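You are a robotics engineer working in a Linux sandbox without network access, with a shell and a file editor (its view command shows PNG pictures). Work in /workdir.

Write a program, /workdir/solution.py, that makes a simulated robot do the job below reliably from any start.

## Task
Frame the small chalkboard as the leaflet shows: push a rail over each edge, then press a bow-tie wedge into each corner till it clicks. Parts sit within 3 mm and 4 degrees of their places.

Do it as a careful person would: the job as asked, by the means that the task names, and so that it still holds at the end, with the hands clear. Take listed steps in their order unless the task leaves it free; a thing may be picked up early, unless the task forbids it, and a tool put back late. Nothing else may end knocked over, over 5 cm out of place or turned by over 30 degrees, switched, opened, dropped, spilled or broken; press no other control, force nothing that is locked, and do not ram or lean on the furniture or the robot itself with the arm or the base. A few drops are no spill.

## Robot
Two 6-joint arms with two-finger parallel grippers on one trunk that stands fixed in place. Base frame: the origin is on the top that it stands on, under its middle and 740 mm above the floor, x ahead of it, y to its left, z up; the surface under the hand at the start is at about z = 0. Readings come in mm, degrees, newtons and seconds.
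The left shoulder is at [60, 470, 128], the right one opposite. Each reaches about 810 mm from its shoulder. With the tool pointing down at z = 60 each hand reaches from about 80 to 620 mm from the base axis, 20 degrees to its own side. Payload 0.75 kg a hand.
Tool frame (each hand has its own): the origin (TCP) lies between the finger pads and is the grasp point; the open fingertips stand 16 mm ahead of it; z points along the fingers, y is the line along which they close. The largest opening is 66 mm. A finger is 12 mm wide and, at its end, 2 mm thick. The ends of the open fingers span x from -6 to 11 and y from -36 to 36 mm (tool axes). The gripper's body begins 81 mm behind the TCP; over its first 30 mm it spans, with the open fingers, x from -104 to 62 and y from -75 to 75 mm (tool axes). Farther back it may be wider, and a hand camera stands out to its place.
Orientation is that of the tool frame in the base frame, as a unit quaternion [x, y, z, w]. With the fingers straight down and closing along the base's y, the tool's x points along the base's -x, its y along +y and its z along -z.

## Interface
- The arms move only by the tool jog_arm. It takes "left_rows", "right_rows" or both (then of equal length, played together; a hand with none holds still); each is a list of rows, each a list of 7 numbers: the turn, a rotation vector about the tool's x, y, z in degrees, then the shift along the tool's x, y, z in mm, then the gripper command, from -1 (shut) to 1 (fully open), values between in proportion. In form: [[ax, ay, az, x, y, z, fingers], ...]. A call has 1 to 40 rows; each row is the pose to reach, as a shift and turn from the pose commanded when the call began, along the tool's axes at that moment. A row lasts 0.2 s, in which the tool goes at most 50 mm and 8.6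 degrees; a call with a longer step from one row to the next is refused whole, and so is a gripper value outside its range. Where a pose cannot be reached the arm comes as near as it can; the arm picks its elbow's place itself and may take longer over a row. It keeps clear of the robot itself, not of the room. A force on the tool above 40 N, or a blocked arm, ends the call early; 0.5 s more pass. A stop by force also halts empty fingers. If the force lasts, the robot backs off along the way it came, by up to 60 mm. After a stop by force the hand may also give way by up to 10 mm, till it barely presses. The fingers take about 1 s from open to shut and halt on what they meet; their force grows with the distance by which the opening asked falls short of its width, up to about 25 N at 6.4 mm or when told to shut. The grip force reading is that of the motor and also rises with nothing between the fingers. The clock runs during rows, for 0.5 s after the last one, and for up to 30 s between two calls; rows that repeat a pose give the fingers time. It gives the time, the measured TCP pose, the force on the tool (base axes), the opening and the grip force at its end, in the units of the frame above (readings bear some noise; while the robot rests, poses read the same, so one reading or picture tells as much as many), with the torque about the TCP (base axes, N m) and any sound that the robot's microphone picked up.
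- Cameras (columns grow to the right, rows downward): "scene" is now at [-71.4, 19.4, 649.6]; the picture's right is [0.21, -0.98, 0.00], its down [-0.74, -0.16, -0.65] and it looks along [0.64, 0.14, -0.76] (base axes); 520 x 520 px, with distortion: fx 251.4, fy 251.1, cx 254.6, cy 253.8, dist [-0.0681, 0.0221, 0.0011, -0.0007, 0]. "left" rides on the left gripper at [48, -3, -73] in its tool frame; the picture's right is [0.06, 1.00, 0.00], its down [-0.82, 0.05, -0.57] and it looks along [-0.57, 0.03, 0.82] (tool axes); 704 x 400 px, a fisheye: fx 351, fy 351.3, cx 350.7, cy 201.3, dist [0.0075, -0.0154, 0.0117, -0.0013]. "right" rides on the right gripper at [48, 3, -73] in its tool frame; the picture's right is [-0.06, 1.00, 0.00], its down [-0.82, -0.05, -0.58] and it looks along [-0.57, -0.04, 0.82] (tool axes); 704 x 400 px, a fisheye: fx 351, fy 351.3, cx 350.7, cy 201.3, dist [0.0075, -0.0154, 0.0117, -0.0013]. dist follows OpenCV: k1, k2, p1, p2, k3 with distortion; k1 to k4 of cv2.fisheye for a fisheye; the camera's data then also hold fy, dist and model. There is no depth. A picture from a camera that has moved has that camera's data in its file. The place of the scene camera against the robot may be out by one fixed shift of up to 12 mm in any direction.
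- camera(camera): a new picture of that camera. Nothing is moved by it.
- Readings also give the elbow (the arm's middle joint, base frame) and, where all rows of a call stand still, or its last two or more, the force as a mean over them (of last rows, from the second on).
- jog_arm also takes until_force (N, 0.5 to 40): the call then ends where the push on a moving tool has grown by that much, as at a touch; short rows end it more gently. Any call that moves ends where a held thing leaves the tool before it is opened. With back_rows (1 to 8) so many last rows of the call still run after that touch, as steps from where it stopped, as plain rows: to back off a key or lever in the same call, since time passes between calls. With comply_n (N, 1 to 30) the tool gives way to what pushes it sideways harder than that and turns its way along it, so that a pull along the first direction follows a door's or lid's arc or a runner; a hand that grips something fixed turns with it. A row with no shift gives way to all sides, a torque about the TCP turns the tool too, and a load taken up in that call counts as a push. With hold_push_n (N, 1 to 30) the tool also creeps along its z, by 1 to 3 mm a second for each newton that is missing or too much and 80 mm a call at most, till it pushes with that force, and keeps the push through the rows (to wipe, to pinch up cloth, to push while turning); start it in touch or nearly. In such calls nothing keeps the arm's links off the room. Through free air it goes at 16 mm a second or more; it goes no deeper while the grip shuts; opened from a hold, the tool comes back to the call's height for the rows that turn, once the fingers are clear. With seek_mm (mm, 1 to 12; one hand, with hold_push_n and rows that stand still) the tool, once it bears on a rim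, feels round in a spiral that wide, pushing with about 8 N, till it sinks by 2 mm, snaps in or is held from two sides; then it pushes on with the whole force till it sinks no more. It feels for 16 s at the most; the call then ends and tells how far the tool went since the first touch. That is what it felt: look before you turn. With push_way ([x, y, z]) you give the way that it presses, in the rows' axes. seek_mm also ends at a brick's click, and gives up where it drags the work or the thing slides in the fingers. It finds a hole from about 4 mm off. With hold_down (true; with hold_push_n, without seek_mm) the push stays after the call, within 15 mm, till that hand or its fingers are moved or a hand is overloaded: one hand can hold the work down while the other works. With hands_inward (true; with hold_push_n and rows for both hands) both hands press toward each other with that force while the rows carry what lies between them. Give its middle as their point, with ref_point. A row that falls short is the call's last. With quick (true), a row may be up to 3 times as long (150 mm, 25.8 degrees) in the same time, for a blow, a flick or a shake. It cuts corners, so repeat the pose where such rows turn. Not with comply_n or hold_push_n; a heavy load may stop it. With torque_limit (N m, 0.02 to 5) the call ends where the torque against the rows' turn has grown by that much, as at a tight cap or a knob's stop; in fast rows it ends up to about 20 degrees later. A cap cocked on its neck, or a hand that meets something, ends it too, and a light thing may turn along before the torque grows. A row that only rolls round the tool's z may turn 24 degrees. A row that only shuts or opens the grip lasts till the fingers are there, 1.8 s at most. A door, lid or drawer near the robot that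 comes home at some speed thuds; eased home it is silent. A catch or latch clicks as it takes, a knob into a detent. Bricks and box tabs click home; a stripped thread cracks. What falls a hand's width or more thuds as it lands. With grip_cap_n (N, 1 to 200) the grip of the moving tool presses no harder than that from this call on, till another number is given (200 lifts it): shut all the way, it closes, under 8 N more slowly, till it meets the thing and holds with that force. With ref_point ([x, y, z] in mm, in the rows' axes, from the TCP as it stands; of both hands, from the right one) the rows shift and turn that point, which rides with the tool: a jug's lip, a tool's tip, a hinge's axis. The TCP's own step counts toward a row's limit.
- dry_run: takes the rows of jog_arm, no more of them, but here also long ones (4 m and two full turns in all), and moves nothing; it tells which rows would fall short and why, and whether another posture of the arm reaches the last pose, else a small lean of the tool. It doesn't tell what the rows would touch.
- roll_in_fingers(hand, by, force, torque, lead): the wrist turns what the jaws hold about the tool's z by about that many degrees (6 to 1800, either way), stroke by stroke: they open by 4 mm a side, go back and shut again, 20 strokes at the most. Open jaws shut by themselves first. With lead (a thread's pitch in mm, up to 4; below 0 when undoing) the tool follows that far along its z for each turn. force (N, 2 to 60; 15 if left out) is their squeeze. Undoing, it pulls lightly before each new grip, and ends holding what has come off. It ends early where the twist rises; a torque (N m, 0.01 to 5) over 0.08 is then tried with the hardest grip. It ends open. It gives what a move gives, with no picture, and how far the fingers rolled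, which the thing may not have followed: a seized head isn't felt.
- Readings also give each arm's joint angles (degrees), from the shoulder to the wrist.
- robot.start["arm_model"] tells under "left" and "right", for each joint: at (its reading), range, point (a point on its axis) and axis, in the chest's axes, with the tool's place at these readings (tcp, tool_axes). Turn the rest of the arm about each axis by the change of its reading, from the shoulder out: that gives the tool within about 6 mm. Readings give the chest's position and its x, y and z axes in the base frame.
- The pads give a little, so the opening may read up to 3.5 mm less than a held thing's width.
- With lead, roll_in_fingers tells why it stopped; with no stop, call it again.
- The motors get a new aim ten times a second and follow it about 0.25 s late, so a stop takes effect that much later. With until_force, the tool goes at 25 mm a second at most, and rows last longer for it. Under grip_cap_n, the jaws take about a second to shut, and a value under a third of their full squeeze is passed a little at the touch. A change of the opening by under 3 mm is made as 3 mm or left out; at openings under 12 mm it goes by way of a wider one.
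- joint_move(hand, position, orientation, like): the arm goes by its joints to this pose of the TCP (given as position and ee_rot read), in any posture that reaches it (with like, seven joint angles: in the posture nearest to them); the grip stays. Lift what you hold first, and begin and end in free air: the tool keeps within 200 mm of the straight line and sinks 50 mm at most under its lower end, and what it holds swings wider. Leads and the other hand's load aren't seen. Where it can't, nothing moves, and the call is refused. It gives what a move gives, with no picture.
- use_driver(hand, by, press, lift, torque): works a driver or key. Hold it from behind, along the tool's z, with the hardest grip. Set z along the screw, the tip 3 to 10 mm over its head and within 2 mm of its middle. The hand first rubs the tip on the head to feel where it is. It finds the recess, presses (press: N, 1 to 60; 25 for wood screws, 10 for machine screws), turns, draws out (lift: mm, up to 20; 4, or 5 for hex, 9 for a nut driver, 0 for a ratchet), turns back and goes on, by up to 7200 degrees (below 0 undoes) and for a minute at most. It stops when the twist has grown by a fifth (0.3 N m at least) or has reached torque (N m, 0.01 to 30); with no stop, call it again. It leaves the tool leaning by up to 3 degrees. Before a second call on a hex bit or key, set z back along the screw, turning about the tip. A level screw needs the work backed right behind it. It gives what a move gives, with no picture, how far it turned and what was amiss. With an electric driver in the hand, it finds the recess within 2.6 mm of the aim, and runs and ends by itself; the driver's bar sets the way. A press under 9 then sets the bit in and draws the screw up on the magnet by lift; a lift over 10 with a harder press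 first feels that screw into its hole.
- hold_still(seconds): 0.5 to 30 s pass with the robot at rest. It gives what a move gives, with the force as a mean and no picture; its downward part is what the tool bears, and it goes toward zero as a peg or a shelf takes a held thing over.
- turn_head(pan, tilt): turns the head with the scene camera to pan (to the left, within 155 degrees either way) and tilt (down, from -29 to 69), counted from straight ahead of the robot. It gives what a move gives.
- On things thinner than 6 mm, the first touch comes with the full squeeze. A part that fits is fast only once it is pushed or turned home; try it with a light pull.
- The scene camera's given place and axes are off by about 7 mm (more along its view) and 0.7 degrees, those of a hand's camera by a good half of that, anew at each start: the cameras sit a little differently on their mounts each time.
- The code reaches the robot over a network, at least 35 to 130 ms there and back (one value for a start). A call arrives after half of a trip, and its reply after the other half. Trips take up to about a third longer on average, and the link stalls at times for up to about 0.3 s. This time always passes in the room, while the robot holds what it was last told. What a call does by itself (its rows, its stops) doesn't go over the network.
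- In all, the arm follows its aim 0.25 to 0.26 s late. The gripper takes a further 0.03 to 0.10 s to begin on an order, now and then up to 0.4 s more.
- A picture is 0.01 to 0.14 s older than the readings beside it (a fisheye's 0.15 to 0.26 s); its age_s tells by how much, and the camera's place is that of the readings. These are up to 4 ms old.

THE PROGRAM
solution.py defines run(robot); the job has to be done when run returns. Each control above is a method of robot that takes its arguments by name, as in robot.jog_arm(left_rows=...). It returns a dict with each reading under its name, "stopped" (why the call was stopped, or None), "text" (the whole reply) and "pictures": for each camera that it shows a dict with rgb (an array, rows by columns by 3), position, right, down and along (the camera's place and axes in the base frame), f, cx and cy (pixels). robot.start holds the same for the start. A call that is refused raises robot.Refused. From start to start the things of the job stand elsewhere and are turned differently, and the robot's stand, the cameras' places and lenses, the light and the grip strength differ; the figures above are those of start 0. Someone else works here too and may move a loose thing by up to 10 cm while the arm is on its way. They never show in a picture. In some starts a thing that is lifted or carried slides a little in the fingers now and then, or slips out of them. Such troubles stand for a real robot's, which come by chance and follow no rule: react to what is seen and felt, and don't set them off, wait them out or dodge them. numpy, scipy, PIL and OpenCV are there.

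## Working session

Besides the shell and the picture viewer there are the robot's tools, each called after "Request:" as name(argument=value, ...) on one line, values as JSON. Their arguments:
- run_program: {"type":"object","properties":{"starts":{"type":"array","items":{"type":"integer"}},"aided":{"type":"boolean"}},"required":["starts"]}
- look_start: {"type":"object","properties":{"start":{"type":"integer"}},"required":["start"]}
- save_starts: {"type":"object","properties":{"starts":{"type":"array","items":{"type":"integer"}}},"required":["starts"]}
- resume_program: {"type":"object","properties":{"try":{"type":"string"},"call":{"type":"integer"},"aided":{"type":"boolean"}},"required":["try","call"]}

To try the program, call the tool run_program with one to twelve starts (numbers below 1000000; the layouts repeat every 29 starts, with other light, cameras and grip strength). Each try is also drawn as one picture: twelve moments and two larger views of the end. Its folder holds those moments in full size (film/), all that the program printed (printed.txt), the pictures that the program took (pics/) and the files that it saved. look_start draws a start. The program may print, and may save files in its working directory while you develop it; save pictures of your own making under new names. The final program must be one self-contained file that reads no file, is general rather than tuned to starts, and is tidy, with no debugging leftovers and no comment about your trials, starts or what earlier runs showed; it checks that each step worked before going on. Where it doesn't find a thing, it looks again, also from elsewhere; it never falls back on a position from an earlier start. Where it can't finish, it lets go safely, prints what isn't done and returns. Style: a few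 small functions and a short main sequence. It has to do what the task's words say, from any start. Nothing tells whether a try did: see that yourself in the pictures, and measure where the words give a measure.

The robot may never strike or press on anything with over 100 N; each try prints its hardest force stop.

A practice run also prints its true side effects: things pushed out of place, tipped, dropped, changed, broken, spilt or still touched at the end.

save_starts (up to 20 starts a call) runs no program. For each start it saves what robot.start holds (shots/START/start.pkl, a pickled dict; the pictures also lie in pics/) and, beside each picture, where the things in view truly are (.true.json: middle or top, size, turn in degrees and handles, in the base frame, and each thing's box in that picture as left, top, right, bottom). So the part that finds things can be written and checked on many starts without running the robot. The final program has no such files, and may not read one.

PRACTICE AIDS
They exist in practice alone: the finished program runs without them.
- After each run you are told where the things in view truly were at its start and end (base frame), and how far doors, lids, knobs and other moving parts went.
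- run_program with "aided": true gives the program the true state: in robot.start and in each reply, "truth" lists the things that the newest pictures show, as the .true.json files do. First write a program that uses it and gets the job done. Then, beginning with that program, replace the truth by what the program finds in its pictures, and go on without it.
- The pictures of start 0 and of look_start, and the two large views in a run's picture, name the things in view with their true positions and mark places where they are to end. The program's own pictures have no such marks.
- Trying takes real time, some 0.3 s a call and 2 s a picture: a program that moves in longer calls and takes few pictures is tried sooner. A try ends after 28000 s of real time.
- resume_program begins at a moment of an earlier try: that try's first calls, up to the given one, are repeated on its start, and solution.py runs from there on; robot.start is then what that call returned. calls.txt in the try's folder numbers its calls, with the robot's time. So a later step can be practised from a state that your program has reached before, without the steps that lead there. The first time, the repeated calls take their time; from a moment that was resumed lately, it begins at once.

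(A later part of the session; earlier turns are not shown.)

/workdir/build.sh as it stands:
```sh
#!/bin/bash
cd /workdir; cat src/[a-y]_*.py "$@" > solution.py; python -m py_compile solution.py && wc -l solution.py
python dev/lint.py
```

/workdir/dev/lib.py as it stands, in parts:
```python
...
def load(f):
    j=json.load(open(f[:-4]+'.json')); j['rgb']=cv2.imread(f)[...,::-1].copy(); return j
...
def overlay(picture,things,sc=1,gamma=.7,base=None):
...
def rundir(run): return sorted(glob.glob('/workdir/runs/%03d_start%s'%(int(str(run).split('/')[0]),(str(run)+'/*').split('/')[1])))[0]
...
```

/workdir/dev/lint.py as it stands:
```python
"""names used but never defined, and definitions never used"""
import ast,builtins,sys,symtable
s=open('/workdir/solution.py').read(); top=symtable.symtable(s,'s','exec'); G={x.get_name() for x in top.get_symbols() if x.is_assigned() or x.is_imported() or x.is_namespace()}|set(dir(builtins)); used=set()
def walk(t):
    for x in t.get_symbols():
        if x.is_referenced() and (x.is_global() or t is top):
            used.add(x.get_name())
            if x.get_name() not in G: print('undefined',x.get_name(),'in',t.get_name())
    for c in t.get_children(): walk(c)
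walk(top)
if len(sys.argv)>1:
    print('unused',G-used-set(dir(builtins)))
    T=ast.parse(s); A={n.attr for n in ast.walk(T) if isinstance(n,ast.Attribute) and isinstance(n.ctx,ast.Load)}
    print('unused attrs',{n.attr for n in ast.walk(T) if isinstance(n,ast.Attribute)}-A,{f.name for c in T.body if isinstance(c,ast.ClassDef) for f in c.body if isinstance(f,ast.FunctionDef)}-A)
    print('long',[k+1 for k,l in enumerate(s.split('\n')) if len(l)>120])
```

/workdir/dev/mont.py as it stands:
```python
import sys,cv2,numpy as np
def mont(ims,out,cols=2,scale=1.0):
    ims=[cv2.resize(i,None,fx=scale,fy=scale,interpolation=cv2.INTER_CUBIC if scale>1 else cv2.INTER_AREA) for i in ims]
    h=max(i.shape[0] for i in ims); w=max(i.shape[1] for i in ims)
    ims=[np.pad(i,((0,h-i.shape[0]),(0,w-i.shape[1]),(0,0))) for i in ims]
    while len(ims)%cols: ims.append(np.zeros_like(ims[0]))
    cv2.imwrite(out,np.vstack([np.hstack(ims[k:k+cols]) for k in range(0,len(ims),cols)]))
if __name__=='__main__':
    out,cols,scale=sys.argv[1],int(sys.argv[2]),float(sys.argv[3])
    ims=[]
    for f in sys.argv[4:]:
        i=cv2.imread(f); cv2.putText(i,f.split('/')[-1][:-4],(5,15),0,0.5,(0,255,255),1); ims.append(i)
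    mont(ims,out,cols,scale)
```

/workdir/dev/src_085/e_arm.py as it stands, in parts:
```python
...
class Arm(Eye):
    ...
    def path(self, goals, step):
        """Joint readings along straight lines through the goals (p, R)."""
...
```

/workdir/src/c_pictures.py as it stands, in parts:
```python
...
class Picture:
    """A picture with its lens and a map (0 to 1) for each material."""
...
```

Request:
run_program(starts=[180,181,182,183,184,185,186,187,188,189,190,191])

```text
start 180: the program ran to its end; ended at 1446 s after 798 calls; force stops 0; side effects: none; picture: runs/086_start180/film.png
truly, at the start (base frame, mm): grooved frame rail middle [363.0, 394.0, 11.0], turned -15.0 degrees; grooved frame rail middle [259.0, -80.0, 11.0], turned 168.0 degrees; grooved frame rail middle [207.0, -194.0, 11.0], turned 14.0 degrees; grooved frame rail middle [206.0, 300.0, 11.0], turned 0.0 degrees; bow-tie wedge middle [405.0, 510.0, 7.0], turned 38.0 degrees; bow-tie wedge middle [349.0, 265.0, 7.0], turned 173.0 degrees; bow-tie wedge middle [486.0, -160.0, 7.0], turned 76.0 degrees; bow-tie wedge middle [352.0, -3.0, 7.0], turned 0.0 degrees; pumpkin rib middle [330.0, -349.0, 67.0], turned 90.0 degrees; pumpkin rib middle [265.0, -349.0, 67.0], turned 90.0 degrees; pumpkin rib middle [200.0, -349.0, 67.0], turned 90.0 degrees; slotted oak stand middle [265.0, -535.0, 64.0], turned -90.0 degrees; pumpkin leaflet middle [519.0, -535.0, 133.0], turned -90.0 degrees; frame leaflet middle [504.0, 115.0, 133.0], turned -89.0 degrees; small lettered chalkboard middle [260.0, 125.0, 8.0], turned -90.0 degrees; mug middle [535.0, 685.0, 48.0], turned 60.0 degrees
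truly, at the end (base frame, mm): grooved frame rail middle [268.0, 218.0, 11.0], turned 180.0 degrees; grooved frame rail middle [175.0, 126.0, 11.0], turned -90.0 degrees; grooved frame rail middle [267.0, 34.0, 11.0], turned 0.0 degrees; grooved frame rail middle [360.0, 126.0, 11.0], turned 90.0 degrees; bow-tie wedge middle [177.0, 36.0, 20.0], turned -90.0 degrees; bow-tie wedge middle [357.0, 36.0, 20.0], turned 180.0 degrees; bow-tie wedge middle [178.0, 216.0, 20.0], turned -180.0 degrees; bow-tie wedge middle [358.0, 216.0, 20.0], turned 90.0 degrees; pumpkin rib middle [265.0, -349.0, 67.0], turned 90.0 degrees; pumpkin rib middle [200.0, -349.0, 67.0], turned 90.0 degrees; pumpkin rib middle [330.0, -349.0, 67.0], turned 90.0 degrees; slotted oak stand middle [265.0, -535.0, 64.0], turned -90.0 degrees; lantern roof middle [185.0, 672.0, 34.0], turned -88.0 degrees; pumpkin leaflet middle [519.0, -535.0, 133.0], turned -90.0 degrees; grooved corner post middle [210.0, 800.0, 70.0], turned 0.0 degrees; grooved corner post middle [280.0, 800.0, 70.0], turned 90.0 degrees
The chalkboard is framed.

start 181: the program ran to its end; ended at 1121 s after 665 calls; force stops 0; side effects: none; picture: runs/086_start181/film.png
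truly, at the start (base frame, mm): grooved frame rail middle [370.0, 390.0, 11.0], turned -172.0 degrees; grooved frame rail middle [488.0, 62.0, 11.0], turned -89.0 degrees; grooved frame rail middle [388.0, -133.0, 11.0], turned 5.0 degrees; grooved frame rail middle [150.0, 181.0, 11.0], turned 163.0 degrees; bow-tie wedge middle [250.0, 501.0, 7.0], turned 103.0 degrees; bow-tie wedge middle [528.0, 386.0, 7.0], turned -70.0 degrees; bow-tie wedge middle [256.0, -196.0, 7.0], turned 103.0 degrees; bow-tie wedge middle [300.0, -38.0, 7.0], turned -145.0 degrees; pumpkin rib middle [365.0, -349.0, 67.0], turned 90.0 degrees; pumpkin rib middle [430.0, -349.0, 67.0], turned 90.0 degrees; slotted oak stand middle [365.0, -535.0, 64.0], turned -90.0 degrees; pumpkin rib middle [300.0, -349.0, 67.0], turned 90.0 degrees; pumpkin leaflet middle [619.0, -535.0, 133.0], turned -90.0 degrees; small lettered chalkboard middle [360.0, 125.0, 8.0], turned -90.0 degrees; frame leaflet middle [619.0, 125.0, 133.0], turned -90.0 degrees; lantern roof middle [285.0, 672.0, 34.0], turned -88.0 degrees
truly, at the end (base frame, mm): grooved frame rail middle [359.0, 217.0, 11.0], turned -180.0 degrees; grooved frame rail middle [360.0, 33.0, 11.0], turned 0.0 degrees; grooved frame rail middle [452.0, 125.0, 11.0], turned 90.0 degrees; grooved frame rail middle [268.0, 124.0, 11.0], turned -90.0 degrees; bow-tie wedge middle [270.0, 34.0, 20.0], turned -90.0 degrees; bow-tie wedge middle [450.0, 35.0, 20.0], turned 0.0 degrees; bow-tie wedge middle [269.0, 214.0, 20.0], turned -179.0 degrees; bow-tie wedge middle [449.0, 215.0, 20.0], turned -90.0 degrees; pumpkin rib middle [300.0, -349.0, 67.0], turned 90.0 degrees; pumpkin rib middle [365.0, -349.0, 67.0], turned 90.0 degrees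; pumpkin rib middle [430.0, -349.0, 67.0], turned 90.0 degrees; slotted oak stand middle [365.0, -535.0, 64.0], turned -90.0 degrees; lantern roof middle [285.0, 672.0, 34.0], turned -88.0 degrees; carrying ring middle [150.0, 730.0, 24.0], turned -60.0 degrees; grooved corner post middle [310.0, 800.0, 70.0], turned 0.0 degrees; grooved corner post middle [380.0, 800.0, 70.0], turned 90.0 degrees
The chalkboard is framed.

start 182: the program ran to its end; ended at 1320 s after 733 calls; force stops 0; side effects: none; picture: runs/086_start182/film.png
truly, at the start (base frame, mm): grooved frame rail middle [437.0, 385.0, 11.0], turned -180.0 degrees; grooved frame rail middle [343.0, -78.0, 11.0], turned 2.0 degrees; grooved frame rail middle [296.0, -190.0, 11.0], turned 29.0 degrees; grooved frame rail middle [367.0, 329.0, 11.0], turned -179.0 degrees; bow-tie wedge middle [222.0, 124.0, 7.0], turned 5.0 degrees; bow-tie wedge middle [458.0, 264.0, 7.0], turned 75.0 degrees; bow-tie wedge middle [486.0, -216.0, 7.0], turned -161.0 degrees; bow-tie wedge middle [163.0, 49.0, 7.0], turned 40.0 degrees; small lettered chalkboard middle [360.0, 125.0, 8.0], turned -90.0 degrees; frame leaflet middle [611.0, 131.0, 133.0], turned -91.0 degrees; pumpkin rib middle [365.0, -349.0, 67.0], turned 90.0 degrees; pumpkin rib middle [300.0, -349.0, 67.0], turned 90.0 degrees; pumpkin rib middle [430.0, -349.0, 67.0], turned 90.0 degrees
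truly, at the end (base frame, mm): grooved frame rail middle [361.0, 216.0, 11.0], turned 179.0 degrees; grooved frame rail middle [359.0, 32.0, 11.0], turned -1.0 degrees; grooved frame rail middle [268.0, 125.0, 11.0], turned -91.0 degrees; grooved frame rail middle [452.0, 123.0, 11.0], turned 89.0 degrees; bow-tie wedge middle [449.0, 34.0, 20.0], turned 179.0 degrees; bow-tie wedge middle [451.0, 213.0, 20.0], turned 89.0 degrees; bow-tie wedge middle [271.0, 215.0, 20.0], turned -1.0 degrees; bow-tie wedge middle [269.0, 35.0, 20.0], turned -91.0 degrees; pumpkin rib middle [300.0, -349.0, 67.0], turned 90.0 degrees; pumpkin rib middle [365.0, -349.0, 67.0], turned 90.0 degrees; pumpkin rib middle [430.0, -349.0, 67.0], turned 90.0 degrees; slotted oak stand middle [365.0, -535.0, 64.0], turned -90.0 degrees; lantern roof middle [285.0, 672.0, 34.0], turned -88.0 degrees; carrying ring middle [150.0, 730.0, 24.0], turned -60.0 degrees; grooved corner post middle [310.0, 800.0, 70.0], turned 0.0 degrees; grooved corner post middle [380.0, 800.0, 70.0], turned 90.0 degrees
The chalkboard is framed.

start 183: the program ran to its end; ended at 1911 s after 1019 calls; force stops 0; side effects: none; picture: runs/086_start183/film.png
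truly, at the start (base frame, mm): grooved frame rail middle [303.0, 445.0, 11.0], turned -52.0 degrees; grooved frame rail middle [256.0, -61.0, 11.0], turned -3.0 degrees; grooved frame rail middle [205.0, -130.0, 11.0], turned 1.0 degrees; grooved frame rail middle [260.0, 310.0, 11.0], turned 180.0 degrees; bow-tie wedge middle [317.0, 242.0, 7.0], turned -80.0 degrees; bow-tie wedge middle [111.0, 162.0, 7.0], turned -146.0 degrees; bow-tie wedge middle [145.0, 78.0, 7.0], turned -76.0 degrees; bow-tie wedge middle [319.0, -231.0, 7.0], turned 175.0 degrees; small lettered chalkboard middle [260.0, 125.0, 8.0], turned -90.0 degrees; frame leaflet middle [490.0, 81.0, 133.0], turned -89.0 degrees; pumpkin rib middle [265.0, -349.0, 67.0], turned 90.0 degrees; pumpkin rib middle [330.0, -349.0, 67.0], turned 90.0 degrees; pumpkin rib middle [200.0, -349.0, 67.0], turned 90.0 degrees; lantern roof middle [185.0, 672.0, 34.0], turned -88.0 degrees
truly, at the end (base frame, mm): grooved frame rail middle [261.0, 218.0, 11.0], turned -180.0 degrees; grooved frame rail middle [261.0, 34.0, 11.0], turned 0.0 degrees; grooved frame rail middle [169.0, 126.0, 11.0], turned -90.0 degrees; grooved frame rail middle [353.0, 126.0, 11.0], turned 90.0 degrees; bow-tie wedge middle [351.0, 36.0, 20.0], turned -180.0 degrees; bow-tie wedge middle [171.0, 36.0, 20.0], turned -90.0 degrees; bow-tie wedge middle [351.0, 216.0, 20.0], turned 90.0 degrees; bow-tie wedge middle [171.0, 216.0, 20.0], turned 0.0 degrees; pumpkin rib middle [265.0, -349.0, 67.0], turned 90.0 degrees; pumpkin rib middle [200.0, -349.0, 67.0], turned 90.0 degrees; pumpkin rib middle [330.0, -349.0, 67.0], turned 90.0 degrees; slotted oak stand middle [265.0, -535.0, 64.0], turned -90.0 degrees; lantern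 roof middle [185.0, 672.0, 34.0], turned -88.0 degrees; pumpkin leaflet middle [519.0, -535.0, 133.0], turned -90.0 degrees; grooved corner post middle [280.0, 800.0, 70.0], turned 90.0 degrees; grooved corner post middle [210.0, 800.0, 70.0], turned 0.0 degrees
The chalkboard is framed.

start 184: the program ran to its end; ended at 1114 s after 623 calls; force stops 0; side effects: none; picture: runs/086_start184/film.png
truly, at the start (base frame, mm): grooved frame rail middle [349.0, 372.0, 11.0], turned 179.0 degrees; grooved frame rail middle [318.0, -7.0, 11.0], turned 8.0 degrees; grooved frame rail middle [267.0, -128.0, 11.0], turned 21.0 degrees; grooved frame rail middle [291.0, 273.0, 11.0], turned 176.0 degrees; bow-tie wedge middle [310.0, 448.0, 7.0], turned 104.0 degrees; bow-tie wedge middle [549.0, 482.0, 7.0], turned 7.0 degrees; bow-tie wedge middle [468.0, -190.0, 7.0], turned 50.0 degrees; bow-tie wedge middle [277.0, -222.0, 7.0], turned 29.0 degrees; small lettered chalkboard middle [360.0, 125.0, 8.0], turned -90.0 degrees; frame leaflet middle [619.0, 125.0, 133.0], turned -90.0 degrees; pumpkin rib middle [365.0, -349.0, 67.0], turned 90.0 degrees; pumpkin rib middle [300.0, -349.0, 67.0], turned 90.0 degrees; pumpkin rib middle [430.0, -349.0, 67.0], turned 90.0 degrees; lantern roof middle [285.0, 672.0, 34.0], turned -88.0 degrees
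truly, at the end (base frame, mm): grooved frame rail middle [361.0, 218.0, 11.0], turned 180.0 degrees; grooved frame rail middle [269.0, 125.0, 11.0], turned -90.0 degrees; grooved frame rail middle [361.0, 33.0, 11.0], turned 0.0 degrees; grooved frame rail middle [453.0, 125.0, 11.0], turned 90.0 degrees; bow-tie wedge middle [270.0, 35.0, 20.0], turned -90.0 degrees; bow-tie wedge middle [451.0, 35.0, 20.0], turned 180.0 degrees; bow-tie wedge middle [451.0, 215.0, 20.0], turned 90.0 degrees; bow-tie wedge middle [271.0, 216.0, 20.0], turned 180.0 degrees; pumpkin rib middle [300.0, -349.0, 67.0], turned 90.0 degrees; pumpkin rib middle [365.0, -349.0, 67.0], turned 90.0 degrees; pumpkin rib middle [430.0, -349.0, 67.0], turned 90.0 degrees; slotted oak stand middle [365.0, -535.0, 64.0], turned -90.0 degrees; lantern roof middle [285.0, 672.0, 34.0], turned -88.0 degrees; carrying ring middle [150.0, 730.0, 24.0], turned -60.0 degrees; grooved corner post middle [310.0, 800.0, 70.0], turned 0.0 degrees; grooved corner post middle [380.0, 800.0, 70.0], turned 90.0 degrees
The chalkboard is framed.

start 185: the program ran to its end; ended at 1461 s after 821 calls; force stops 0; side effects: none; picture: runs/086_start185/film.png
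truly, at the start (base frame, mm): grooved frame rail middle [280.0, 339.0, 11.0], turned -173.0 degrees; grooved frame rail middle [303.0, -33.0, 11.0], turned 163.0 degrees; grooved frame rail middle [359.0, -126.0, 11.0], turned -1.0 degrees; grooved frame rail middle [267.0, 268.0, 11.0], turned 1.0 degrees; bow-tie wedge middle [293.0, 425.0, 7.0], turned -18.0 degrees; bow-tie wedge middle [222.0, 422.0, 7.0], turned -142.0 degrees; bow-tie wedge middle [134.0, -201.0, 7.0], turned 55.0 degrees; bow-tie wedge middle [420.0, -200.0, 7.0], turned -12.0 degrees; small lettered chalkboard middle [360.0, 125.0, 8.0], turned -90.0 degrees; frame leaflet middle [594.0, 114.0, 133.0], turned -87.0 degrees; pumpkin rib middle [300.0, -349.0, 67.0], turned 90.0 degrees; pumpkin rib middle [365.0, -349.0, 67.0], turned 90.0 degrees; pumpkin rib middle [430.0, -349.0, 67.0], turned 90.0 degrees; lantern roof middle [285.0, 672.0, 34.0], turned -88.0 degrees
truly, at the end (base frame, mm): grooved frame rail middle [359.0, 218.0, 11.0], turned -180.0 degrees; grooved frame rail middle [268.0, 125.0, 11.0], turned -89.0 degrees; grooved frame rail middle [361.0, 34.0, 11.0], turned 0.0 degrees; grooved frame rail middle [452.0, 127.0, 11.0], turned 91.0 degrees; bow-tie wedge middle [270.0, 35.0, 20.0], turned -90.0 degrees; bow-tie wedge middle [451.0, 37.0, 20.0], turned 1.0 degrees; bow-tie wedge middle [269.0, 215.0, 20.0], turned -179.0 degrees; bow-tie wedge middle [449.0, 217.0, 20.0], turned 91.0 degrees; pumpkin rib middle [300.0, -349.0, 67.0], turned 90.0 degrees; pumpkin rib middle [365.0, -349.0, 67.0], turned 90.0 degrees; pumpkin rib middle [430.0, -349.0, 67.0], turned 90.0 degrees; slotted oak stand middle [365.0, -535.0, 64.0], turned -90.0 degrees; lantern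 roof middle [285.0, 672.0, 34.0], turned -88.0 degrees; carrying ring middle [150.0, 730.0, 24.0], turned -60.0 degrees; grooved corner post middle [310.0, 800.0, 70.0], turned 0.0 degrees; grooved corner post middle [380.0, 800.0, 70.0], turned 90.0 degrees
The chalkboard is framed.

start 186: the program ran to its end; ended at 847 s after 393 calls; force stops 0; side effects: none; picture: runs/086_start186/film.png
truly, at the start (base frame, mm): grooved frame rail middle [331.0, 423.0, 11.0], turned 174.0 degrees; grooved frame rail middle [309.0, -3.0, 11.0], turned 3.0 degrees; grooved frame rail middle [428.0, -98.0, 11.0], turned -11.0 degrees; grooved frame rail middle [142.0, 240.0, 11.0], turned -148.0 degrees; bow-tie wedge middle [279.0, 495.0, 7.0], turned 14.0 degrees; bow-tie wedge middle [525.0, 480.0, 7.0], turned 123.0 degrees; bow-tie wedge middle [508.0, -205.0, 7.0], turned 7.0 degrees; bow-tie wedge middle [343.0, -247.0, 7.0], turned -158.0 degrees; small lettered chalkboard middle [360.0, 125.0, 8.0], turned -90.0 degrees; pumpkin rib middle [365.0, -349.0, 67.0], turned 90.0 degrees; pumpkin rib middle [300.0, -349.0, 67.0], turned 90.0 degrees; frame leaflet middle [609.0, 181.0, 133.0], turned -94.0 degrees; pumpkin rib middle [430.0, -349.0, 67.0], turned 90.0 degrees
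truly, at the end (base frame, mm): grooved frame rail middle [331.0, 423.0, 11.0], turned 174.0 degrees; grooved frame rail middle [268.0, 127.0, 11.0], turned -91.0 degrees; grooved frame rail middle [359.0, 35.0, 11.0], turned 0.0 degrees; grooved frame rail middle [467.0, 124.0, 11.0], turned 90.0 degrees; bow-tie wedge middle [279.0, 495.0, 7.0], turned 14.0 degrees; bow-tie wedge middle [525.0, 480.0, 7.0], turned 123.0 degrees; bow-tie wedge middle [508.0, -205.0, 7.0], turned 7.0 degrees; bow-tie wedge middle [343.0, -247.0, 7.0], turned -158.0 degrees; pumpkin rib middle [300.0, -349.0, 67.0], turned 90.0 degrees; pumpkin rib middle [365.0, -349.0, 67.0], turned 90.0 degrees; pumpkin rib middle [430.0, -349.0, 67.0], turned 90.0 degrees; slotted oak stand middle [365.0, -535.0, 64.0], turned -90.0 degrees; lantern roof middle [285.0, 672.0, 34.0], turned -88.0 degrees; carrying ring middle [150.0, 730.0, 24.0], turned -60.0 degrees; grooved corner post middle [310.0, 800.0, 70.0], turned 0.0 degrees; grooved corner post middle [380.0, 800.0, 70.0], turned 90.0 degrees
Gave up: a rail did not go over its edge. Not done: push on rail 3, push on rail 4, press in wedge 1, press in wedge 2, press in wedge 3, press in wedge 4

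start 187: the program ran to its end; ended at 1326 s after 762 calls; force stops 0; side effects: none; picture: runs/086_start187/film.png
truly, at the start (base frame, mm): grooved frame rail middle [313.0, 392.0, 11.0], turned -167.0 degrees; grooved frame rail middle [315.0, -24.0, 11.0], turned 161.0 degrees; grooved frame rail middle [446.0, -115.0, 11.0], turned -1.0 degrees; grooved frame rail middle [249.0, 302.0, 11.0], turned 175.0 degrees; bow-tie wedge middle [182.0, 140.0, 7.0], turned 0.0 degrees; bow-tie wedge middle [483.0, 462.0, 7.0], turned -104.0 degrees; bow-tie wedge middle [287.0, -139.0, 7.0], turned 161.0 degrees; bow-tie wedge middle [380.0, -205.0, 7.0], turned 177.0 degrees; frame leaflet middle [586.0, 185.0, 133.0], turned -90.0 degrees; small lettered chalkboard middle [360.0, 125.0, 8.0], turned -90.0 degrees; pumpkin rib middle [365.0, -349.0, 67.0], turned 90.0 degrees; pumpkin rib middle [300.0, -349.0, 67.0], turned 90.0 degrees; pumpkin rib middle [430.0, -349.0, 67.0], turned 90.0 degrees; lantern roof middle [285.0, 672.0, 34.0], turned -88.0 degrees
truly, at the end (base frame, mm): grooved frame rail middle [363.0, 216.0, 11.0], turned 180.0 degrees; grooved frame rail middle [271.0, 124.0, 11.0], turned -90.0 degrees; grooved frame rail middle [363.0, 32.0, 11.0], turned 0.0 degrees; grooved frame rail middle [455.0, 124.0, 11.0], turned 90.0 degrees; bow-tie wedge middle [453.0, 34.0, 20.0], turned 180.0 degrees; bow-tie wedge middle [273.0, 34.0, 20.0], turned 90.0 degrees; bow-tie wedge middle [453.0, 214.0, 20.0], turned -90.0 degrees; bow-tie wedge middle [273.0, 214.0, 20.0], turned 0.0 degrees; pumpkin rib middle [300.0, -349.0, 67.0], turned 90.0 degrees; pumpkin rib middle [365.0, -349.0, 67.0], turned 90.0 degrees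; pumpkin rib middle [430.0, -349.0, 67.0], turned 90.0 degrees; slotted oak stand middle [365.0, -535.0, 64.0], turned -90.0 degrees; lantern roof middle [285.0, 672.0, 34.0], turned -88.0 degrees; carrying ring middle [150.0, 730.0, 24.0], turned -60.0 degrees; grooved corner post middle [310.0, 800.0, 70.0], turned 0.0 degrees; grooved corner post middle [380.0, 800.0, 70.0], turned 90.0 degrees
The chalkboard is framed.

start 188: the program ran to its end; ended at 1292 s after 714 calls; force stops 0; side effects: none; picture: runs/086_start188/film.png
truly, at the start (base frame, mm): grooved frame rail middle [300.0, 372.0, 11.0], turned -176.0 degrees; grooved frame rail middle [373.0, -46.0, 11.0], turned 2.0 degrees; grooved frame rail middle [284.0, -119.0, 11.0], turned -2.0 degrees; grooved frame rail middle [298.0, 282.0, 11.0], turned 177.0 degrees; bow-tie wedge middle [468.0, 353.0, 7.0], turned 3.0 degrees; bow-tie wedge middle [191.0, 451.0, 7.0], turned -97.0 degrees; bow-tie wedge middle [507.0, -139.0, 7.0], turned 157.0 degrees; bow-tie wedge middle [361.0, -235.0, 7.0], turned 22.0 degrees; small lettered chalkboard middle [360.0, 125.0, 8.0], turned -90.0 degrees; frame leaflet middle [602.0, 119.0, 133.0], turned -89.0 degrees; pumpkin rib middle [300.0, -349.0, 67.0], turned 90.0 degrees; pumpkin rib middle [365.0, -349.0, 67.0], turned 90.0 degrees; pumpkin rib middle [430.0, -349.0, 67.0], turned 90.0 degrees
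truly, at the end (base frame, mm): grooved frame rail middle [363.0, 218.0, 11.0], turned -180.0 degrees; grooved frame rail middle [364.0, 34.0, 11.0], turned 0.0 degrees; grooved frame rail middle [271.0, 126.0, 11.0], turned -90.0 degrees; grooved frame rail middle [455.0, 126.0, 11.0], turned 90.0 degrees; bow-tie wedge middle [274.0, 36.0, 20.0], turned -90.0 degrees; bow-tie wedge middle [454.0, 36.0, 20.0], turned 0.0 degrees; bow-tie wedge middle [452.0, 216.0, 20.0], turned -90.0 degrees; bow-tie wedge middle [273.0, 216.0, 20.0], turned -180.0 degrees; pumpkin rib middle [300.0, -349.0, 67.0], turned 90.0 degrees; pumpkin rib middle [365.0, -349.0, 67.0], turned 90.0 degrees; pumpkin rib middle [430.0, -349.0, 67.0], turned 90.0 degrees; slotted oak stand middle [365.0, -535.0, 64.0], turned -90.0 degrees; lantern roof middle [285.0, 672.0, 34.0], turned -88.0 degrees; carrying ring middle [150.0, 730.0, 24.0], turned -60.0 degrees; grooved corner post middle [310.0, 800.0, 70.0], turned 0.0 degrees; grooved corner post middle [380.0, 800.0, 70.0], turned 90.0 degrees
The chalkboard is framed.

start 189: the program ran to its end; ended at 1175 s after 714 calls; force stops 0; side effects: none; picture: runs/086_start189/film.png
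truly, at the start (base frame, mm): grooved frame rail middle [292.0, 434.0, 11.0], turned 0.0 degrees; grooved frame rail middle [133.0, 138.0, 11.0], turned 79.0 degrees; grooved frame rail middle [185.0, -77.0, 11.0], turned -27.0 degrees; grooved frame rail middle [276.0, 352.0, 11.0], turned 170.0 degrees; bow-tie wedge middle [367.0, 559.0, 7.0], turned 114.0 degrees; bow-tie wedge middle [197.0, 512.0, 7.0], turned -101.0 degrees; bow-tie wedge middle [460.0, -121.0, 7.0], turned 63.0 degrees; bow-tie wedge middle [374.0, 22.0, 7.0], turned 145.0 degrees; small lettered chalkboard middle [310.0, 175.0, 8.0], turned -90.0 degrees; frame leaflet middle [542.0, 194.0, 133.0], turned -92.0 degrees; pumpkin rib middle [315.0, -299.0, 67.0], turned 90.0 degrees; pumpkin rib middle [250.0, -299.0, 67.0], turned 90.0 degrees; pumpkin rib middle [380.0, -299.0, 67.0], turned 90.0 degrees
truly, at the end (base frame, mm): grooved frame rail middle [309.0, 267.0, 11.0], turned -180.0 degrees; grooved frame rail middle [217.0, 175.0, 11.0], turned -90.0 degrees; grooved frame rail middle [309.0, 84.0, 11.0], turned 0.0 degrees; grooved frame rail middle [401.0, 176.0, 11.0], turned 90.0 degrees; bow-tie wedge middle [399.0, 86.0, 20.0], turned -180.0 degrees; bow-tie wedge middle [219.0, 85.0, 20.0], turned 90.0 degrees; bow-tie wedge middle [219.0, 265.0, 20.0], turned -180.0 degrees; bow-tie wedge middle [399.0, 266.0, 20.0], turned -89.0 degrees; pumpkin rib middle [250.0, -299.0, 67.0], turned 90.0 degrees; pumpkin rib middle [315.0, -299.0, 67.0], turned 90.0 degrees; pumpkin rib middle [380.0, -299.0, 67.0], turned 90.0 degrees; slotted oak stand middle [315.0, -485.0, 64.0], turned -90.0 degrees; lantern roof middle [235.0, 722.0, 34.0], turned -88.0 degrees; pumpkin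 leaflet middle [569.0, -485.0, 133.0], turned -90.0 degrees; small lettered chalkboard middle [309.0, 176.0, 8.0], turned -90.0 degrees; grooved corner post middle [260.0, 850.0, 70.0], turned 0.0 degrees
The chalkboard is framed.

start 190: the program ran to its end; ended at 1249 s after 701 calls; force stops 0; side effects: none; picture: runs/086_start190/film.png
truly, at the start (base frame, mm): grooved frame rail middle [360.0, 380.0, 11.0], turned 180.0 degrees; grooved frame rail middle [323.0, -18.0, 11.0], turned 174.0 degrees; grooved frame rail middle [381.0, -121.0, 11.0], turned -10.0 degrees; grooved frame rail middle [380.0, 288.0, 11.0], turned -21.0 degrees; bow-tie wedge middle [203.0, 447.0, 7.0], turned 95.0 degrees; bow-tie wedge middle [424.0, 476.0, 7.0], turned -82.0 degrees; bow-tie wedge middle [296.0, -222.0, 7.0], turned -122.0 degrees; bow-tie wedge middle [566.0, -127.0, 7.0], turned -173.0 degrees; small lettered chalkboard middle [360.0, 125.0, 8.0], turned -90.0 degrees; frame leaflet middle [611.0, 119.0, 133.0], turned -89.0 degrees; pumpkin rib middle [300.0, -349.0, 67.0], turned 90.0 degrees; pumpkin rib middle [365.0, -349.0, 67.0], turned 90.0 degrees; pumpkin rib middle [430.0, -349.0, 67.0], turned 90.0 degrees
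truly, at the end (base frame, mm): grooved frame rail middle [363.0, 217.0, 11.0], turned 180.0 degrees; grooved frame rail middle [271.0, 125.0, 11.0], turned -90.0 degrees; grooved frame rail middle [363.0, 32.0, 11.0], turned 0.0 degrees; grooved frame rail middle [455.0, 124.0, 11.0], turned 90.0 degrees; bow-tie wedge middle [453.0, 34.0, 20.0], turned 180.0 degrees; bow-tie wedge middle [273.0, 35.0, 20.0], turned 90.0 degrees; bow-tie wedge middle [273.0, 215.0, 20.0], turned 0.0 degrees; bow-tie wedge middle [453.0, 214.0, 20.0], turned -90.0 degrees; pumpkin rib middle [300.0, -349.0, 67.0], turned 90.0 degrees; pumpkin rib middle [365.0, -349.0, 67.0], turned 90.0 degrees; pumpkin rib middle [430.0, -349.0, 67.0], turned 90.0 degrees; slotted oak stand middle [365.0, -535.0, 64.0], turned -90.0 degrees; lantern roof middle [285.0, 672.0, 34.0], turned -88.0 degrees; carrying ring middle [150.0, 730.0, 24.0], turned -60.0 degrees; grooved corner post middle [310.0, 800.0, 70.0], turned 0.0 degrees; grooved corner post middle [380.0, 800.0, 70.0], turned 90.0 degrees
The chalkboard is framed.

start 191: the program ran to its end; ended at 1220 s after 703 calls; force stops 0; side effects: none; picture: runs/086_start191/film.png
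truly, at the start (base frame, mm): grooved frame rail middle [327.0, 376.0, 11.0], turned 177.0 degrees; grooved frame rail middle [307.0, -3.0, 11.0], turned -173.0 degrees; grooved frame rail middle [338.0, -107.0, 11.0], turned -16.0 degrees; grooved frame rail middle [336.0, 318.0, 11.0], turned -180.0 degrees; bow-tie wedge middle [179.0, 159.0, 7.0], turned 72.0 degrees; bow-tie wedge middle [322.0, 446.0, 7.0], turned -35.0 degrees; bow-tie wedge middle [530.0, -89.0, 7.0], turned 88.0 degrees; bow-tie wedge middle [345.0, -277.0, 7.0], turned -168.0 degrees; small lettered chalkboard middle [360.0, 125.0, 8.0], turned -90.0 degrees; pumpkin rib middle [300.0, -349.0, 67.0], turned 90.0 degrees; frame leaflet middle [598.0, 184.0, 133.0], turned -93.0 degrees; pumpkin rib middle [365.0, -349.0, 67.0], turned 90.0 degrees; pumpkin rib middle [430.0, -349.0, 67.0], turned 90.0 degrees
truly, at the end (base frame, mm): grooved frame rail middle [361.0, 219.0, 11.0], turned 179.0 degrees; grooved frame rail middle [268.0, 128.0, 11.0], turned -90.0 degrees; grooved frame rail middle [360.0, 35.0, 11.0], turned -1.0 degrees; grooved frame rail middle [452.0, 126.0, 11.0], turned 90.0 degrees; bow-tie wedge middle [450.0, 36.0, 20.0], turned 179.0 degrees; bow-tie wedge middle [270.0, 38.0, 20.0], turned -90.0 degrees; bow-tie wedge middle [451.0, 216.0, 20.0], turned 89.0 degrees; bow-tie wedge middle [271.0, 218.0, 20.0], turned 0.0 degrees; pumpkin rib middle [300.0, -349.0, 67.0], turned 90.0 degrees; pumpkin rib middle [365.0, -349.0, 67.0], turned 90.0 degrees; pumpkin rib middle [430.0, -349.0, 67.0], turned 90.0 degrees; slotted oak stand middle [365.0, -535.0, 64.0], turned -90.0 degrees; lantern roof middle [285.0, 672.0, 34.0], turned -88.0 degrees; carrying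 ring middle [150.0, 730.0, 24.0], turned -60.0 degrees; grooved corner post middle [310.0, 800.0, 70.0], turned 0.0 degrees; grooved corner post middle [380.0, 800.0, 70.0], turned 90.0 degrees
The chalkboard is framed.
```

```bash
cd /workdir; cmp solution.py dev/final_086.py && echo same; cat dev/pv.py; ls runs/086_start186 | tr '\n' ' '; ls runs/086_start186/pics | grep png | tr '\n' ' '; wc -l runs/086_start186/calls.txt; sed -n '165,215p' runs/086_start186/calls.txt | cut -c1-110
```

```text
same
"""pv.py run  [from to (picture order)] : list or montage of a plain run's pictures"""
from lib import *
import mont
d=rundir(sys.argv[1]); opt=dict(a.split('=') for a in sys.argv if '=' in a)
fs=sorted((f for f in glob.glob(d+'/pics/*.png') if not os.path.basename(f).startswith('000')),key=lambda f:int(os.path.basename(f).split('_')[0]))
calls=[l.split() for l in open(d+'/calls.txt') if 'camera' in l]
ks=[int(a) for a in sys.argv[2:] if a.isdigit()]
if not ks:
    for k,(f,c) in enumerate(zip(fs,calls)):
        j=json.load(open(f[:-4]+'.json')); p=np.array(j['position']); a=np.array(j['along']); q=p-a*(p[2]-20)/a[2]
        print(f"{k}:c{c[0]}"+('H' if 'scene' in f else f"({q[0]:.0f},{q[1]:.0f})"+'r'*('right' in f)+'^'*int(p[2]>190)),end=' ')
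else:
    x0,y0,x1,y1=map(int,opt.get('crop','250,40,470,220').split(',')); ims=[]
    for k in ks:
        im=cv2.imread(fs[k])[y0:y1,x0:x1]; im=np.uint8(255*(im/255.)**.6); s=float(opt.get('sc',1)); im=cv2.resize(im,None,fx=s,fy=s,interpolation=cv2.INTER_CUBIC)
        cv2.putText(im,f'{k} c{calls[k][0]}',(3,13),0,.45,(0,255,255),1); ims.append(im)
    mont.mont(ims,'m1.png',int(opt.get('cols',6)))
calls.txt film film.png pics printed.txt solution.py 000_left.png 000_right.png 000_scene.png 005_scene.png 007_left.png 011_left.png 014_left.png 018_left.png 021_left.png 025_left.png 029_left.png 033_scene.png 039_left.png 048_left.png 051_left.png 057_left.png 062_left.png 068_left.png 074_left.png 078_left.png 083_left.png 088_left.png 092_scene.png 094_right.png 098_right.png 101_right.png 105_right.png 108_right.png 112_right.png 118_right.png 126_right.png 128_right.png 134_right.png 142_left.png 145_scene.png 151_left.png 156_left.png 162_left.png 166_left.png 171_left.png 174_scene.png 179_left.png 186_left.png 190_left.png 204_left.png 209_left.png 213_left.png 217_scene.png 222_left.png 229_left.png 232_left.png 246_left.png 250_left.png 255_left.png 258_scene.png 263_left.png 275_left.png 279_left.png 284_left.png 287_scene.png 292_left.png 298_left.png 301_left.png 306_left.png 311_left.png 317_left.png 322_left.png 327_left.png 332_left.png 337_left.png 342_left.png 347_left.png 351_left.png 357_left.png 362_left.png 366_left.png 372_left.png 377_left.png 381_left.png 386_left.png 392_left.png 396_left.png 401_left.png 406_left.png 410_left.png 416_left.png 421_left.png 425_left.png 430_left.png 436_left.png 440_left.png 393 runs/086_start186/calls.txt
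165 304.5 s jog_arm
166 306.0 s jog_arm
167 308.8 s jog_arm
168 317.4 s jog_arm
169 319.1 s jog_arm
170 319.2 s dry_run
171 326.2 s jog_arm
172 326.2 s camera
173 326.4 s dry_run
174 335.1 s jog_arm
175 339.0 s jog_arm
176 339.1 s camera
177 339.3 s dry_run
178 347.9 s jog_arm
179 349.9 s jog_arm
180 349.9 s camera
181 359.1 s jog_arm
182 360.2 s turn_head
183 360.2 s camera
184 363.6 s dry_run
185 363.6 s dry_run
186 370.4 s jog_arm
187 372.2 s jog_arm
188 372.2 s camera
189 374.8 s jog_arm
190 376.9 s jog_arm
191 377.8 s jog_arm
192 379.4 s jog_arm
193 382.1 s jog_arm
194 382.2 s camera
195 390.9 s jog_arm
196 393.3 s jog_arm
197 393.4 s camera
198 396.1 s jog_arm
199 404.7 s jog_arm
200 408.1 s jog_arm
201 410.0 s jog_arm
202 412.4 s jog_arm
203 414.0 s jog_arm
204 416.9 s jog_arm
205 425.4 s jog_arm
206 427.2 s jog_arm
207 427.2 s dry_run
208 434.2 s jog_arm
209 434.3 s camera
210 434.5 s dry_run
211 443.1 s jog_arm
212 447.1 s jog_arm
213 447.1 s camera
214 447.3 s dry_run
215 456.0 s jog_arm
```

View /workdir/runs/086_start186/film.png

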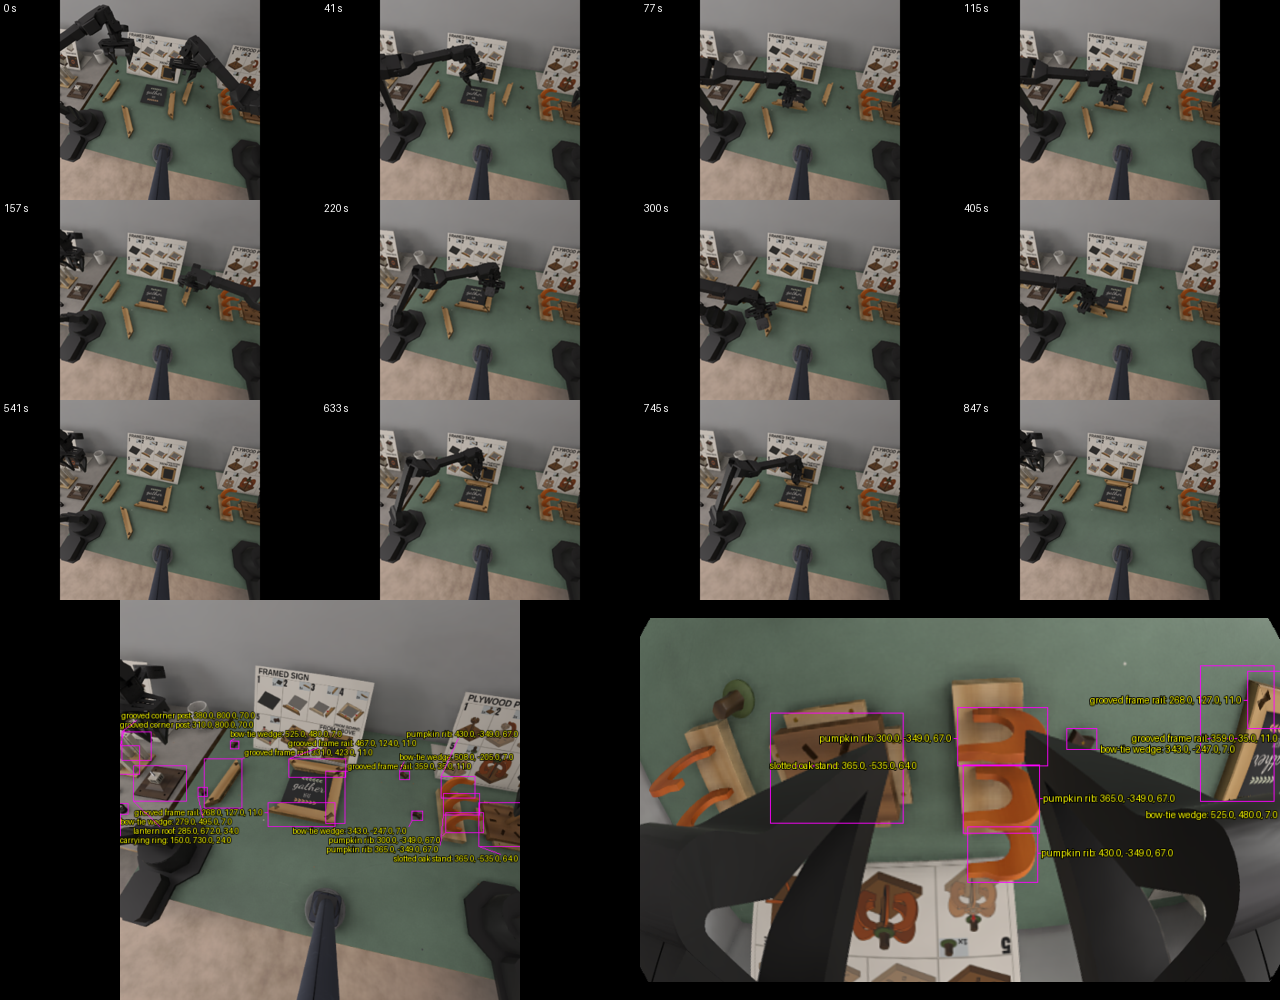

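```bash
cd /workdir/dev; python pv.py 86/186; echo; python pv.py 86/186 38 39 44 45 46 51 52 53 58 59 62 63 64 65 66 67 crop=0,0,704,400 sc=0.5 cols=4
```

```text
0:c4H 1:c6(440,491)^ 2:c9(434,147)^ 3:c12(408,98)^ 4:c15(357,84)^ 5:c18(324,110)^ 6:c21(396,77)^ 7:c24(404,175)^ 8:c27H 9:c32(356,-1) 10:c39(360,-3) 11:c41(260,85) 12:c46(261,81) 13:c50(262,80) 14:c55(257,113) 15:c60(269,109) 16:c64(271,109) 17:c68(272,110) 18:c72(275,78) 19:c75H 20:c77(407,-392)r^ 21:c80(450,251)r^ 22:c83(623,260)r^ 23:c86(507,183)r^ 24:c89(383,198)r^ 25:c92(373,252)r^ 26:c97(514,-119)r 27:c104(501,-119)r 28:c106(451,11)r 29:c111(443,12)r 30:c117(324,20) 31:c120H 32:c125(325,20) 33:c130(351,17) 34:c135(347,28) 35:c139(348,31) 36:c143(323,34) 37:c146H 38:c151(123,225) 39:c157(118,220) 40:c160(473,169) 41:c172(257,285)^ 42:c176(95,245)^ 43:c180(268,200)^ 44:c183H 45:c188(118,226) 46:c194(118,221) 47:c197(472,172) 48:c209(256,282)^ 49:c213(95,246)^ 50:c217(268,197)^ 51:c220H 52:c225(193,267) 53:c236(254,282)^ 54:c240(95,245)^ 55:c244(265,197)^ 56:c247H 57:c252(190,271) 58:c258(191,265) 59:c260(470,81) 60:c265(472,85) 61:c270(473,178) 62:c276(471,136) 63:c280(475,178) 64:c285(478,182) 65:c290(471,134) 66:c294(477,174) 67:c299(475,177) 68:c304(469,135) 69:c308(475,174) 70:c313(476,180) 71:c318(470,135) 72:c322(475,172) 73:c327(475,178) 74:c332(470,135) 75:c336(473,175) 76:c341(475,181) 77:c346(470,135) 78:c350(474,175) 79:c355(475,176) 80:c360(469,135) 81:c364(473,177) 82:c369(475,179) 83:c374(469,134) 84:c378(472,174) 85:c383(475,179) 86:c388(469,136) 87:c392(473,178) 
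```

View /workdir/dev/m1.png

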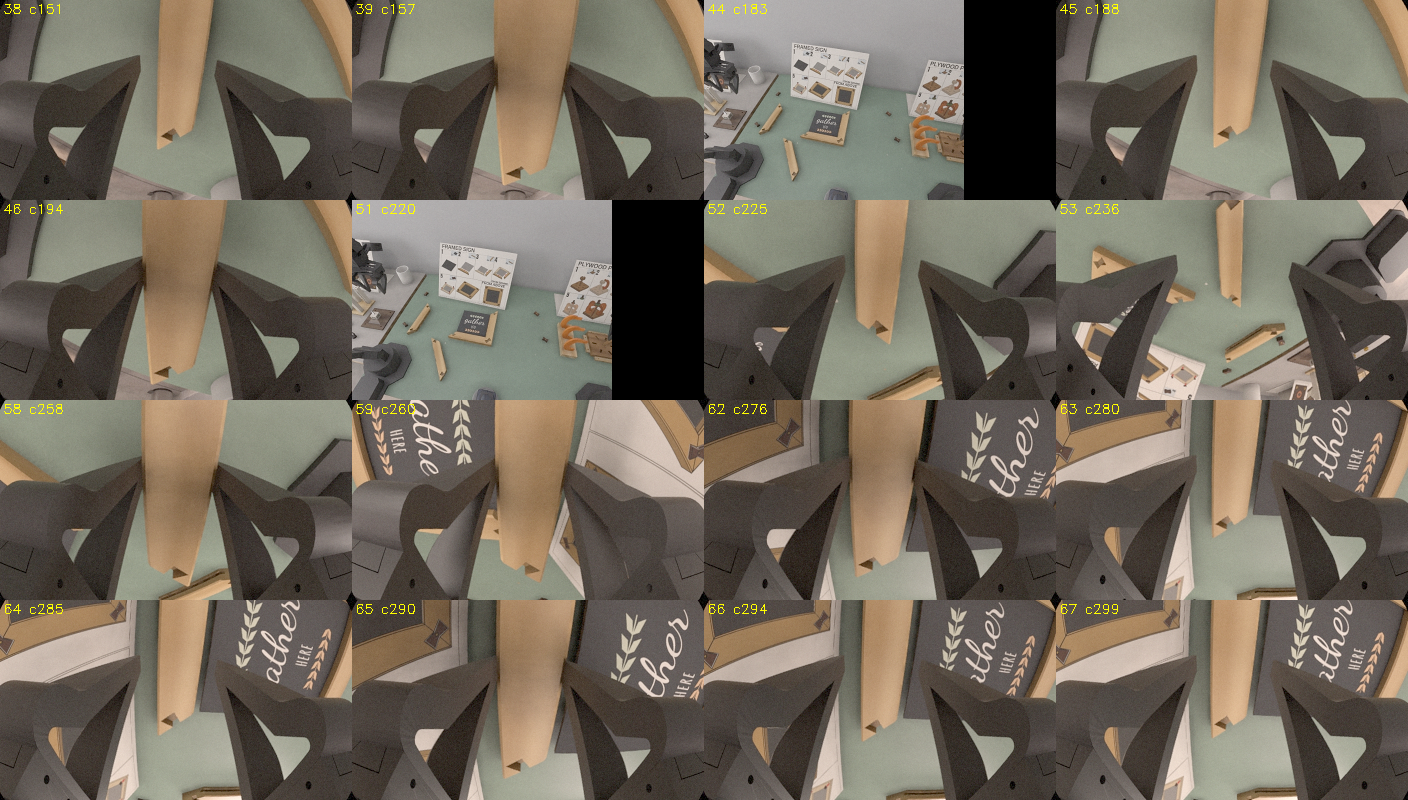

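```bash
cd /workdir; ./build.sh dev/hooks.py >/dev/null; cd dev; cat > t118.py <<'E'
from lib import *
import mont
d=rundir('86/186'); fs=sorted((f for f in glob.glob(d+'/pics/*.png') if not os.path.basename(f).startswith('000')),key=lambda f:int(os.path.basename(f).split('_')[0]))
ims=[]
for k in (40,62,64):
    P=Picture(load(fs[k])); ims+= [overlay(P,[],.7,1),overlay(P,[],.7,base='brown')]
mont.mont(ims,'m1.png',2)
E
python t118.py
```

```text
(no output)
```

View /workdir/dev/m1.png

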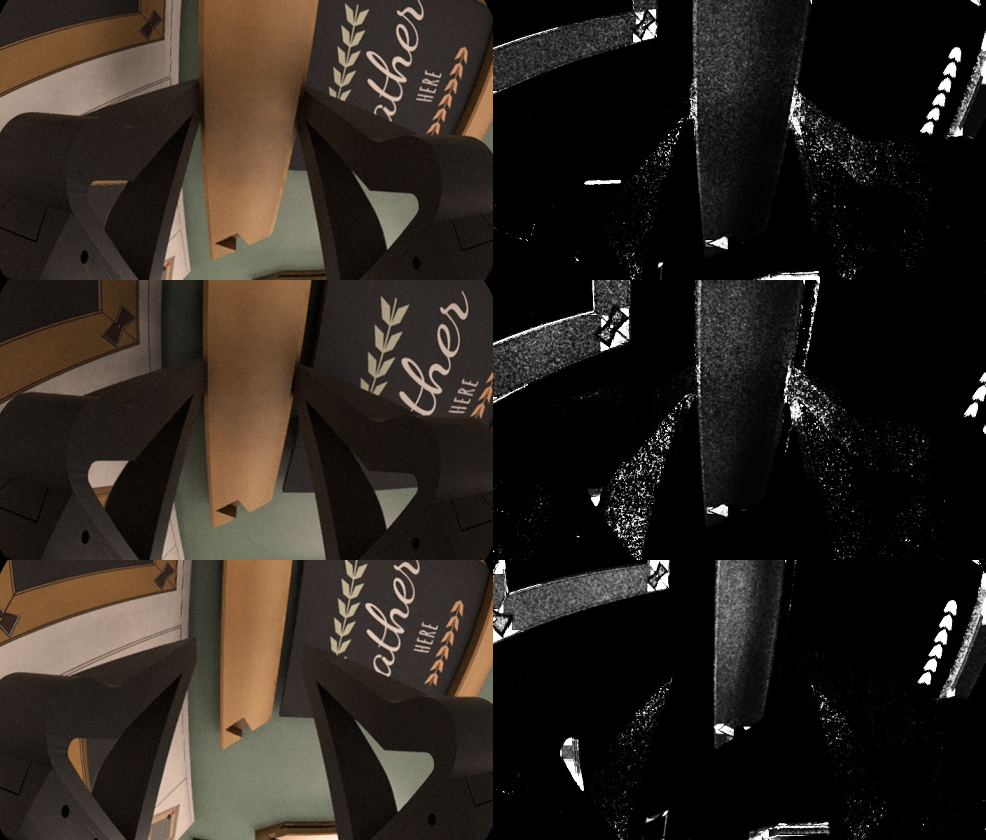

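Request:
run_program(starts=[186])

```text
start 186: the program ran to its end; ended at 868 s after 381 calls; force stops 0; side effects: none; picture: runs/087_start186/film.png
truly, at the start (base frame, mm): grooved frame rail middle [331.0, 423.0, 11.0], turned 174.0 degrees; grooved frame rail middle [309.0, -3.0, 11.0], turned 3.0 degrees; grooved frame rail middle [428.0, -98.0, 11.0], turned -11.0 degrees; grooved frame rail middle [142.0, 240.0, 11.0], turned -148.0 degrees; bow-tie wedge middle [279.0, 495.0, 7.0], turned 14.0 degrees; bow-tie wedge middle [525.0, 480.0, 7.0], turned 123.0 degrees; bow-tie wedge middle [508.0, -205.0, 7.0], turned 7.0 degrees; bow-tie wedge middle [343.0, -247.0, 7.0], turned -158.0 degrees; small lettered chalkboard middle [360.0, 125.0, 8.0], turned -90.0 degrees; pumpkin rib middle [365.0, -349.0, 67.0], turned 90.0 degrees; pumpkin rib middle [300.0, -349.0, 67.0], turned 90.0 degrees; frame leaflet middle [609.0, 181.0, 133.0], turned -94.0 degrees; pumpkin rib middle [430.0, -349.0, 67.0], turned 90.0 degrees
truly, at the end (base frame, mm): grooved frame rail middle [331.0, 423.0, 11.0], turned 174.0 degrees; grooved frame rail middle [268.0, 128.0, 11.0], turned -92.0 degrees; grooved frame rail middle [359.0, 37.0, 11.0], turned 0.0 degrees; grooved frame rail middle [237.0, 216.0, 18.0], turned -101.0 degrees; bow-tie wedge middle [279.0, 495.0, 7.0], turned 14.0 degrees; bow-tie wedge middle [525.0, 480.0, 7.0], turned 123.0 degrees; bow-tie wedge middle [508.0, -205.0, 7.0], turned 7.0 degrees; bow-tie wedge middle [343.0, -247.0, 7.0], turned -158.0 degrees; pumpkin rib middle [300.0, -349.0, 67.0], turned 90.0 degrees; pumpkin rib middle [365.0, -349.0, 67.0], turned 90.0 degrees; pumpkin rib middle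 [430.0, -349.0, 67.0], turned 90.0 degrees; slotted oak stand middle [365.0, -535.0, 64.0], turned -90.0 degrees; lantern roof middle [285.0, 672.0, 34.0], turned -88.0 degrees; carrying ring middle [150.0, 730.0, 24.0], turned -60.0 degrees; grooved corner post middle [310.0, 800.0, 70.0], turned 0.0 degrees; grooved corner post middle [380.0, 800.0, 70.0], turned 90.0 degrees
Gave up: the fingers met something beside a part. Not done: push on rail 3, push on rail 4, press in wedge 1, press in wedge 2, press in wedge 3, press in wedge 4
cpu 77.935182824 calls 381 pics 69
```

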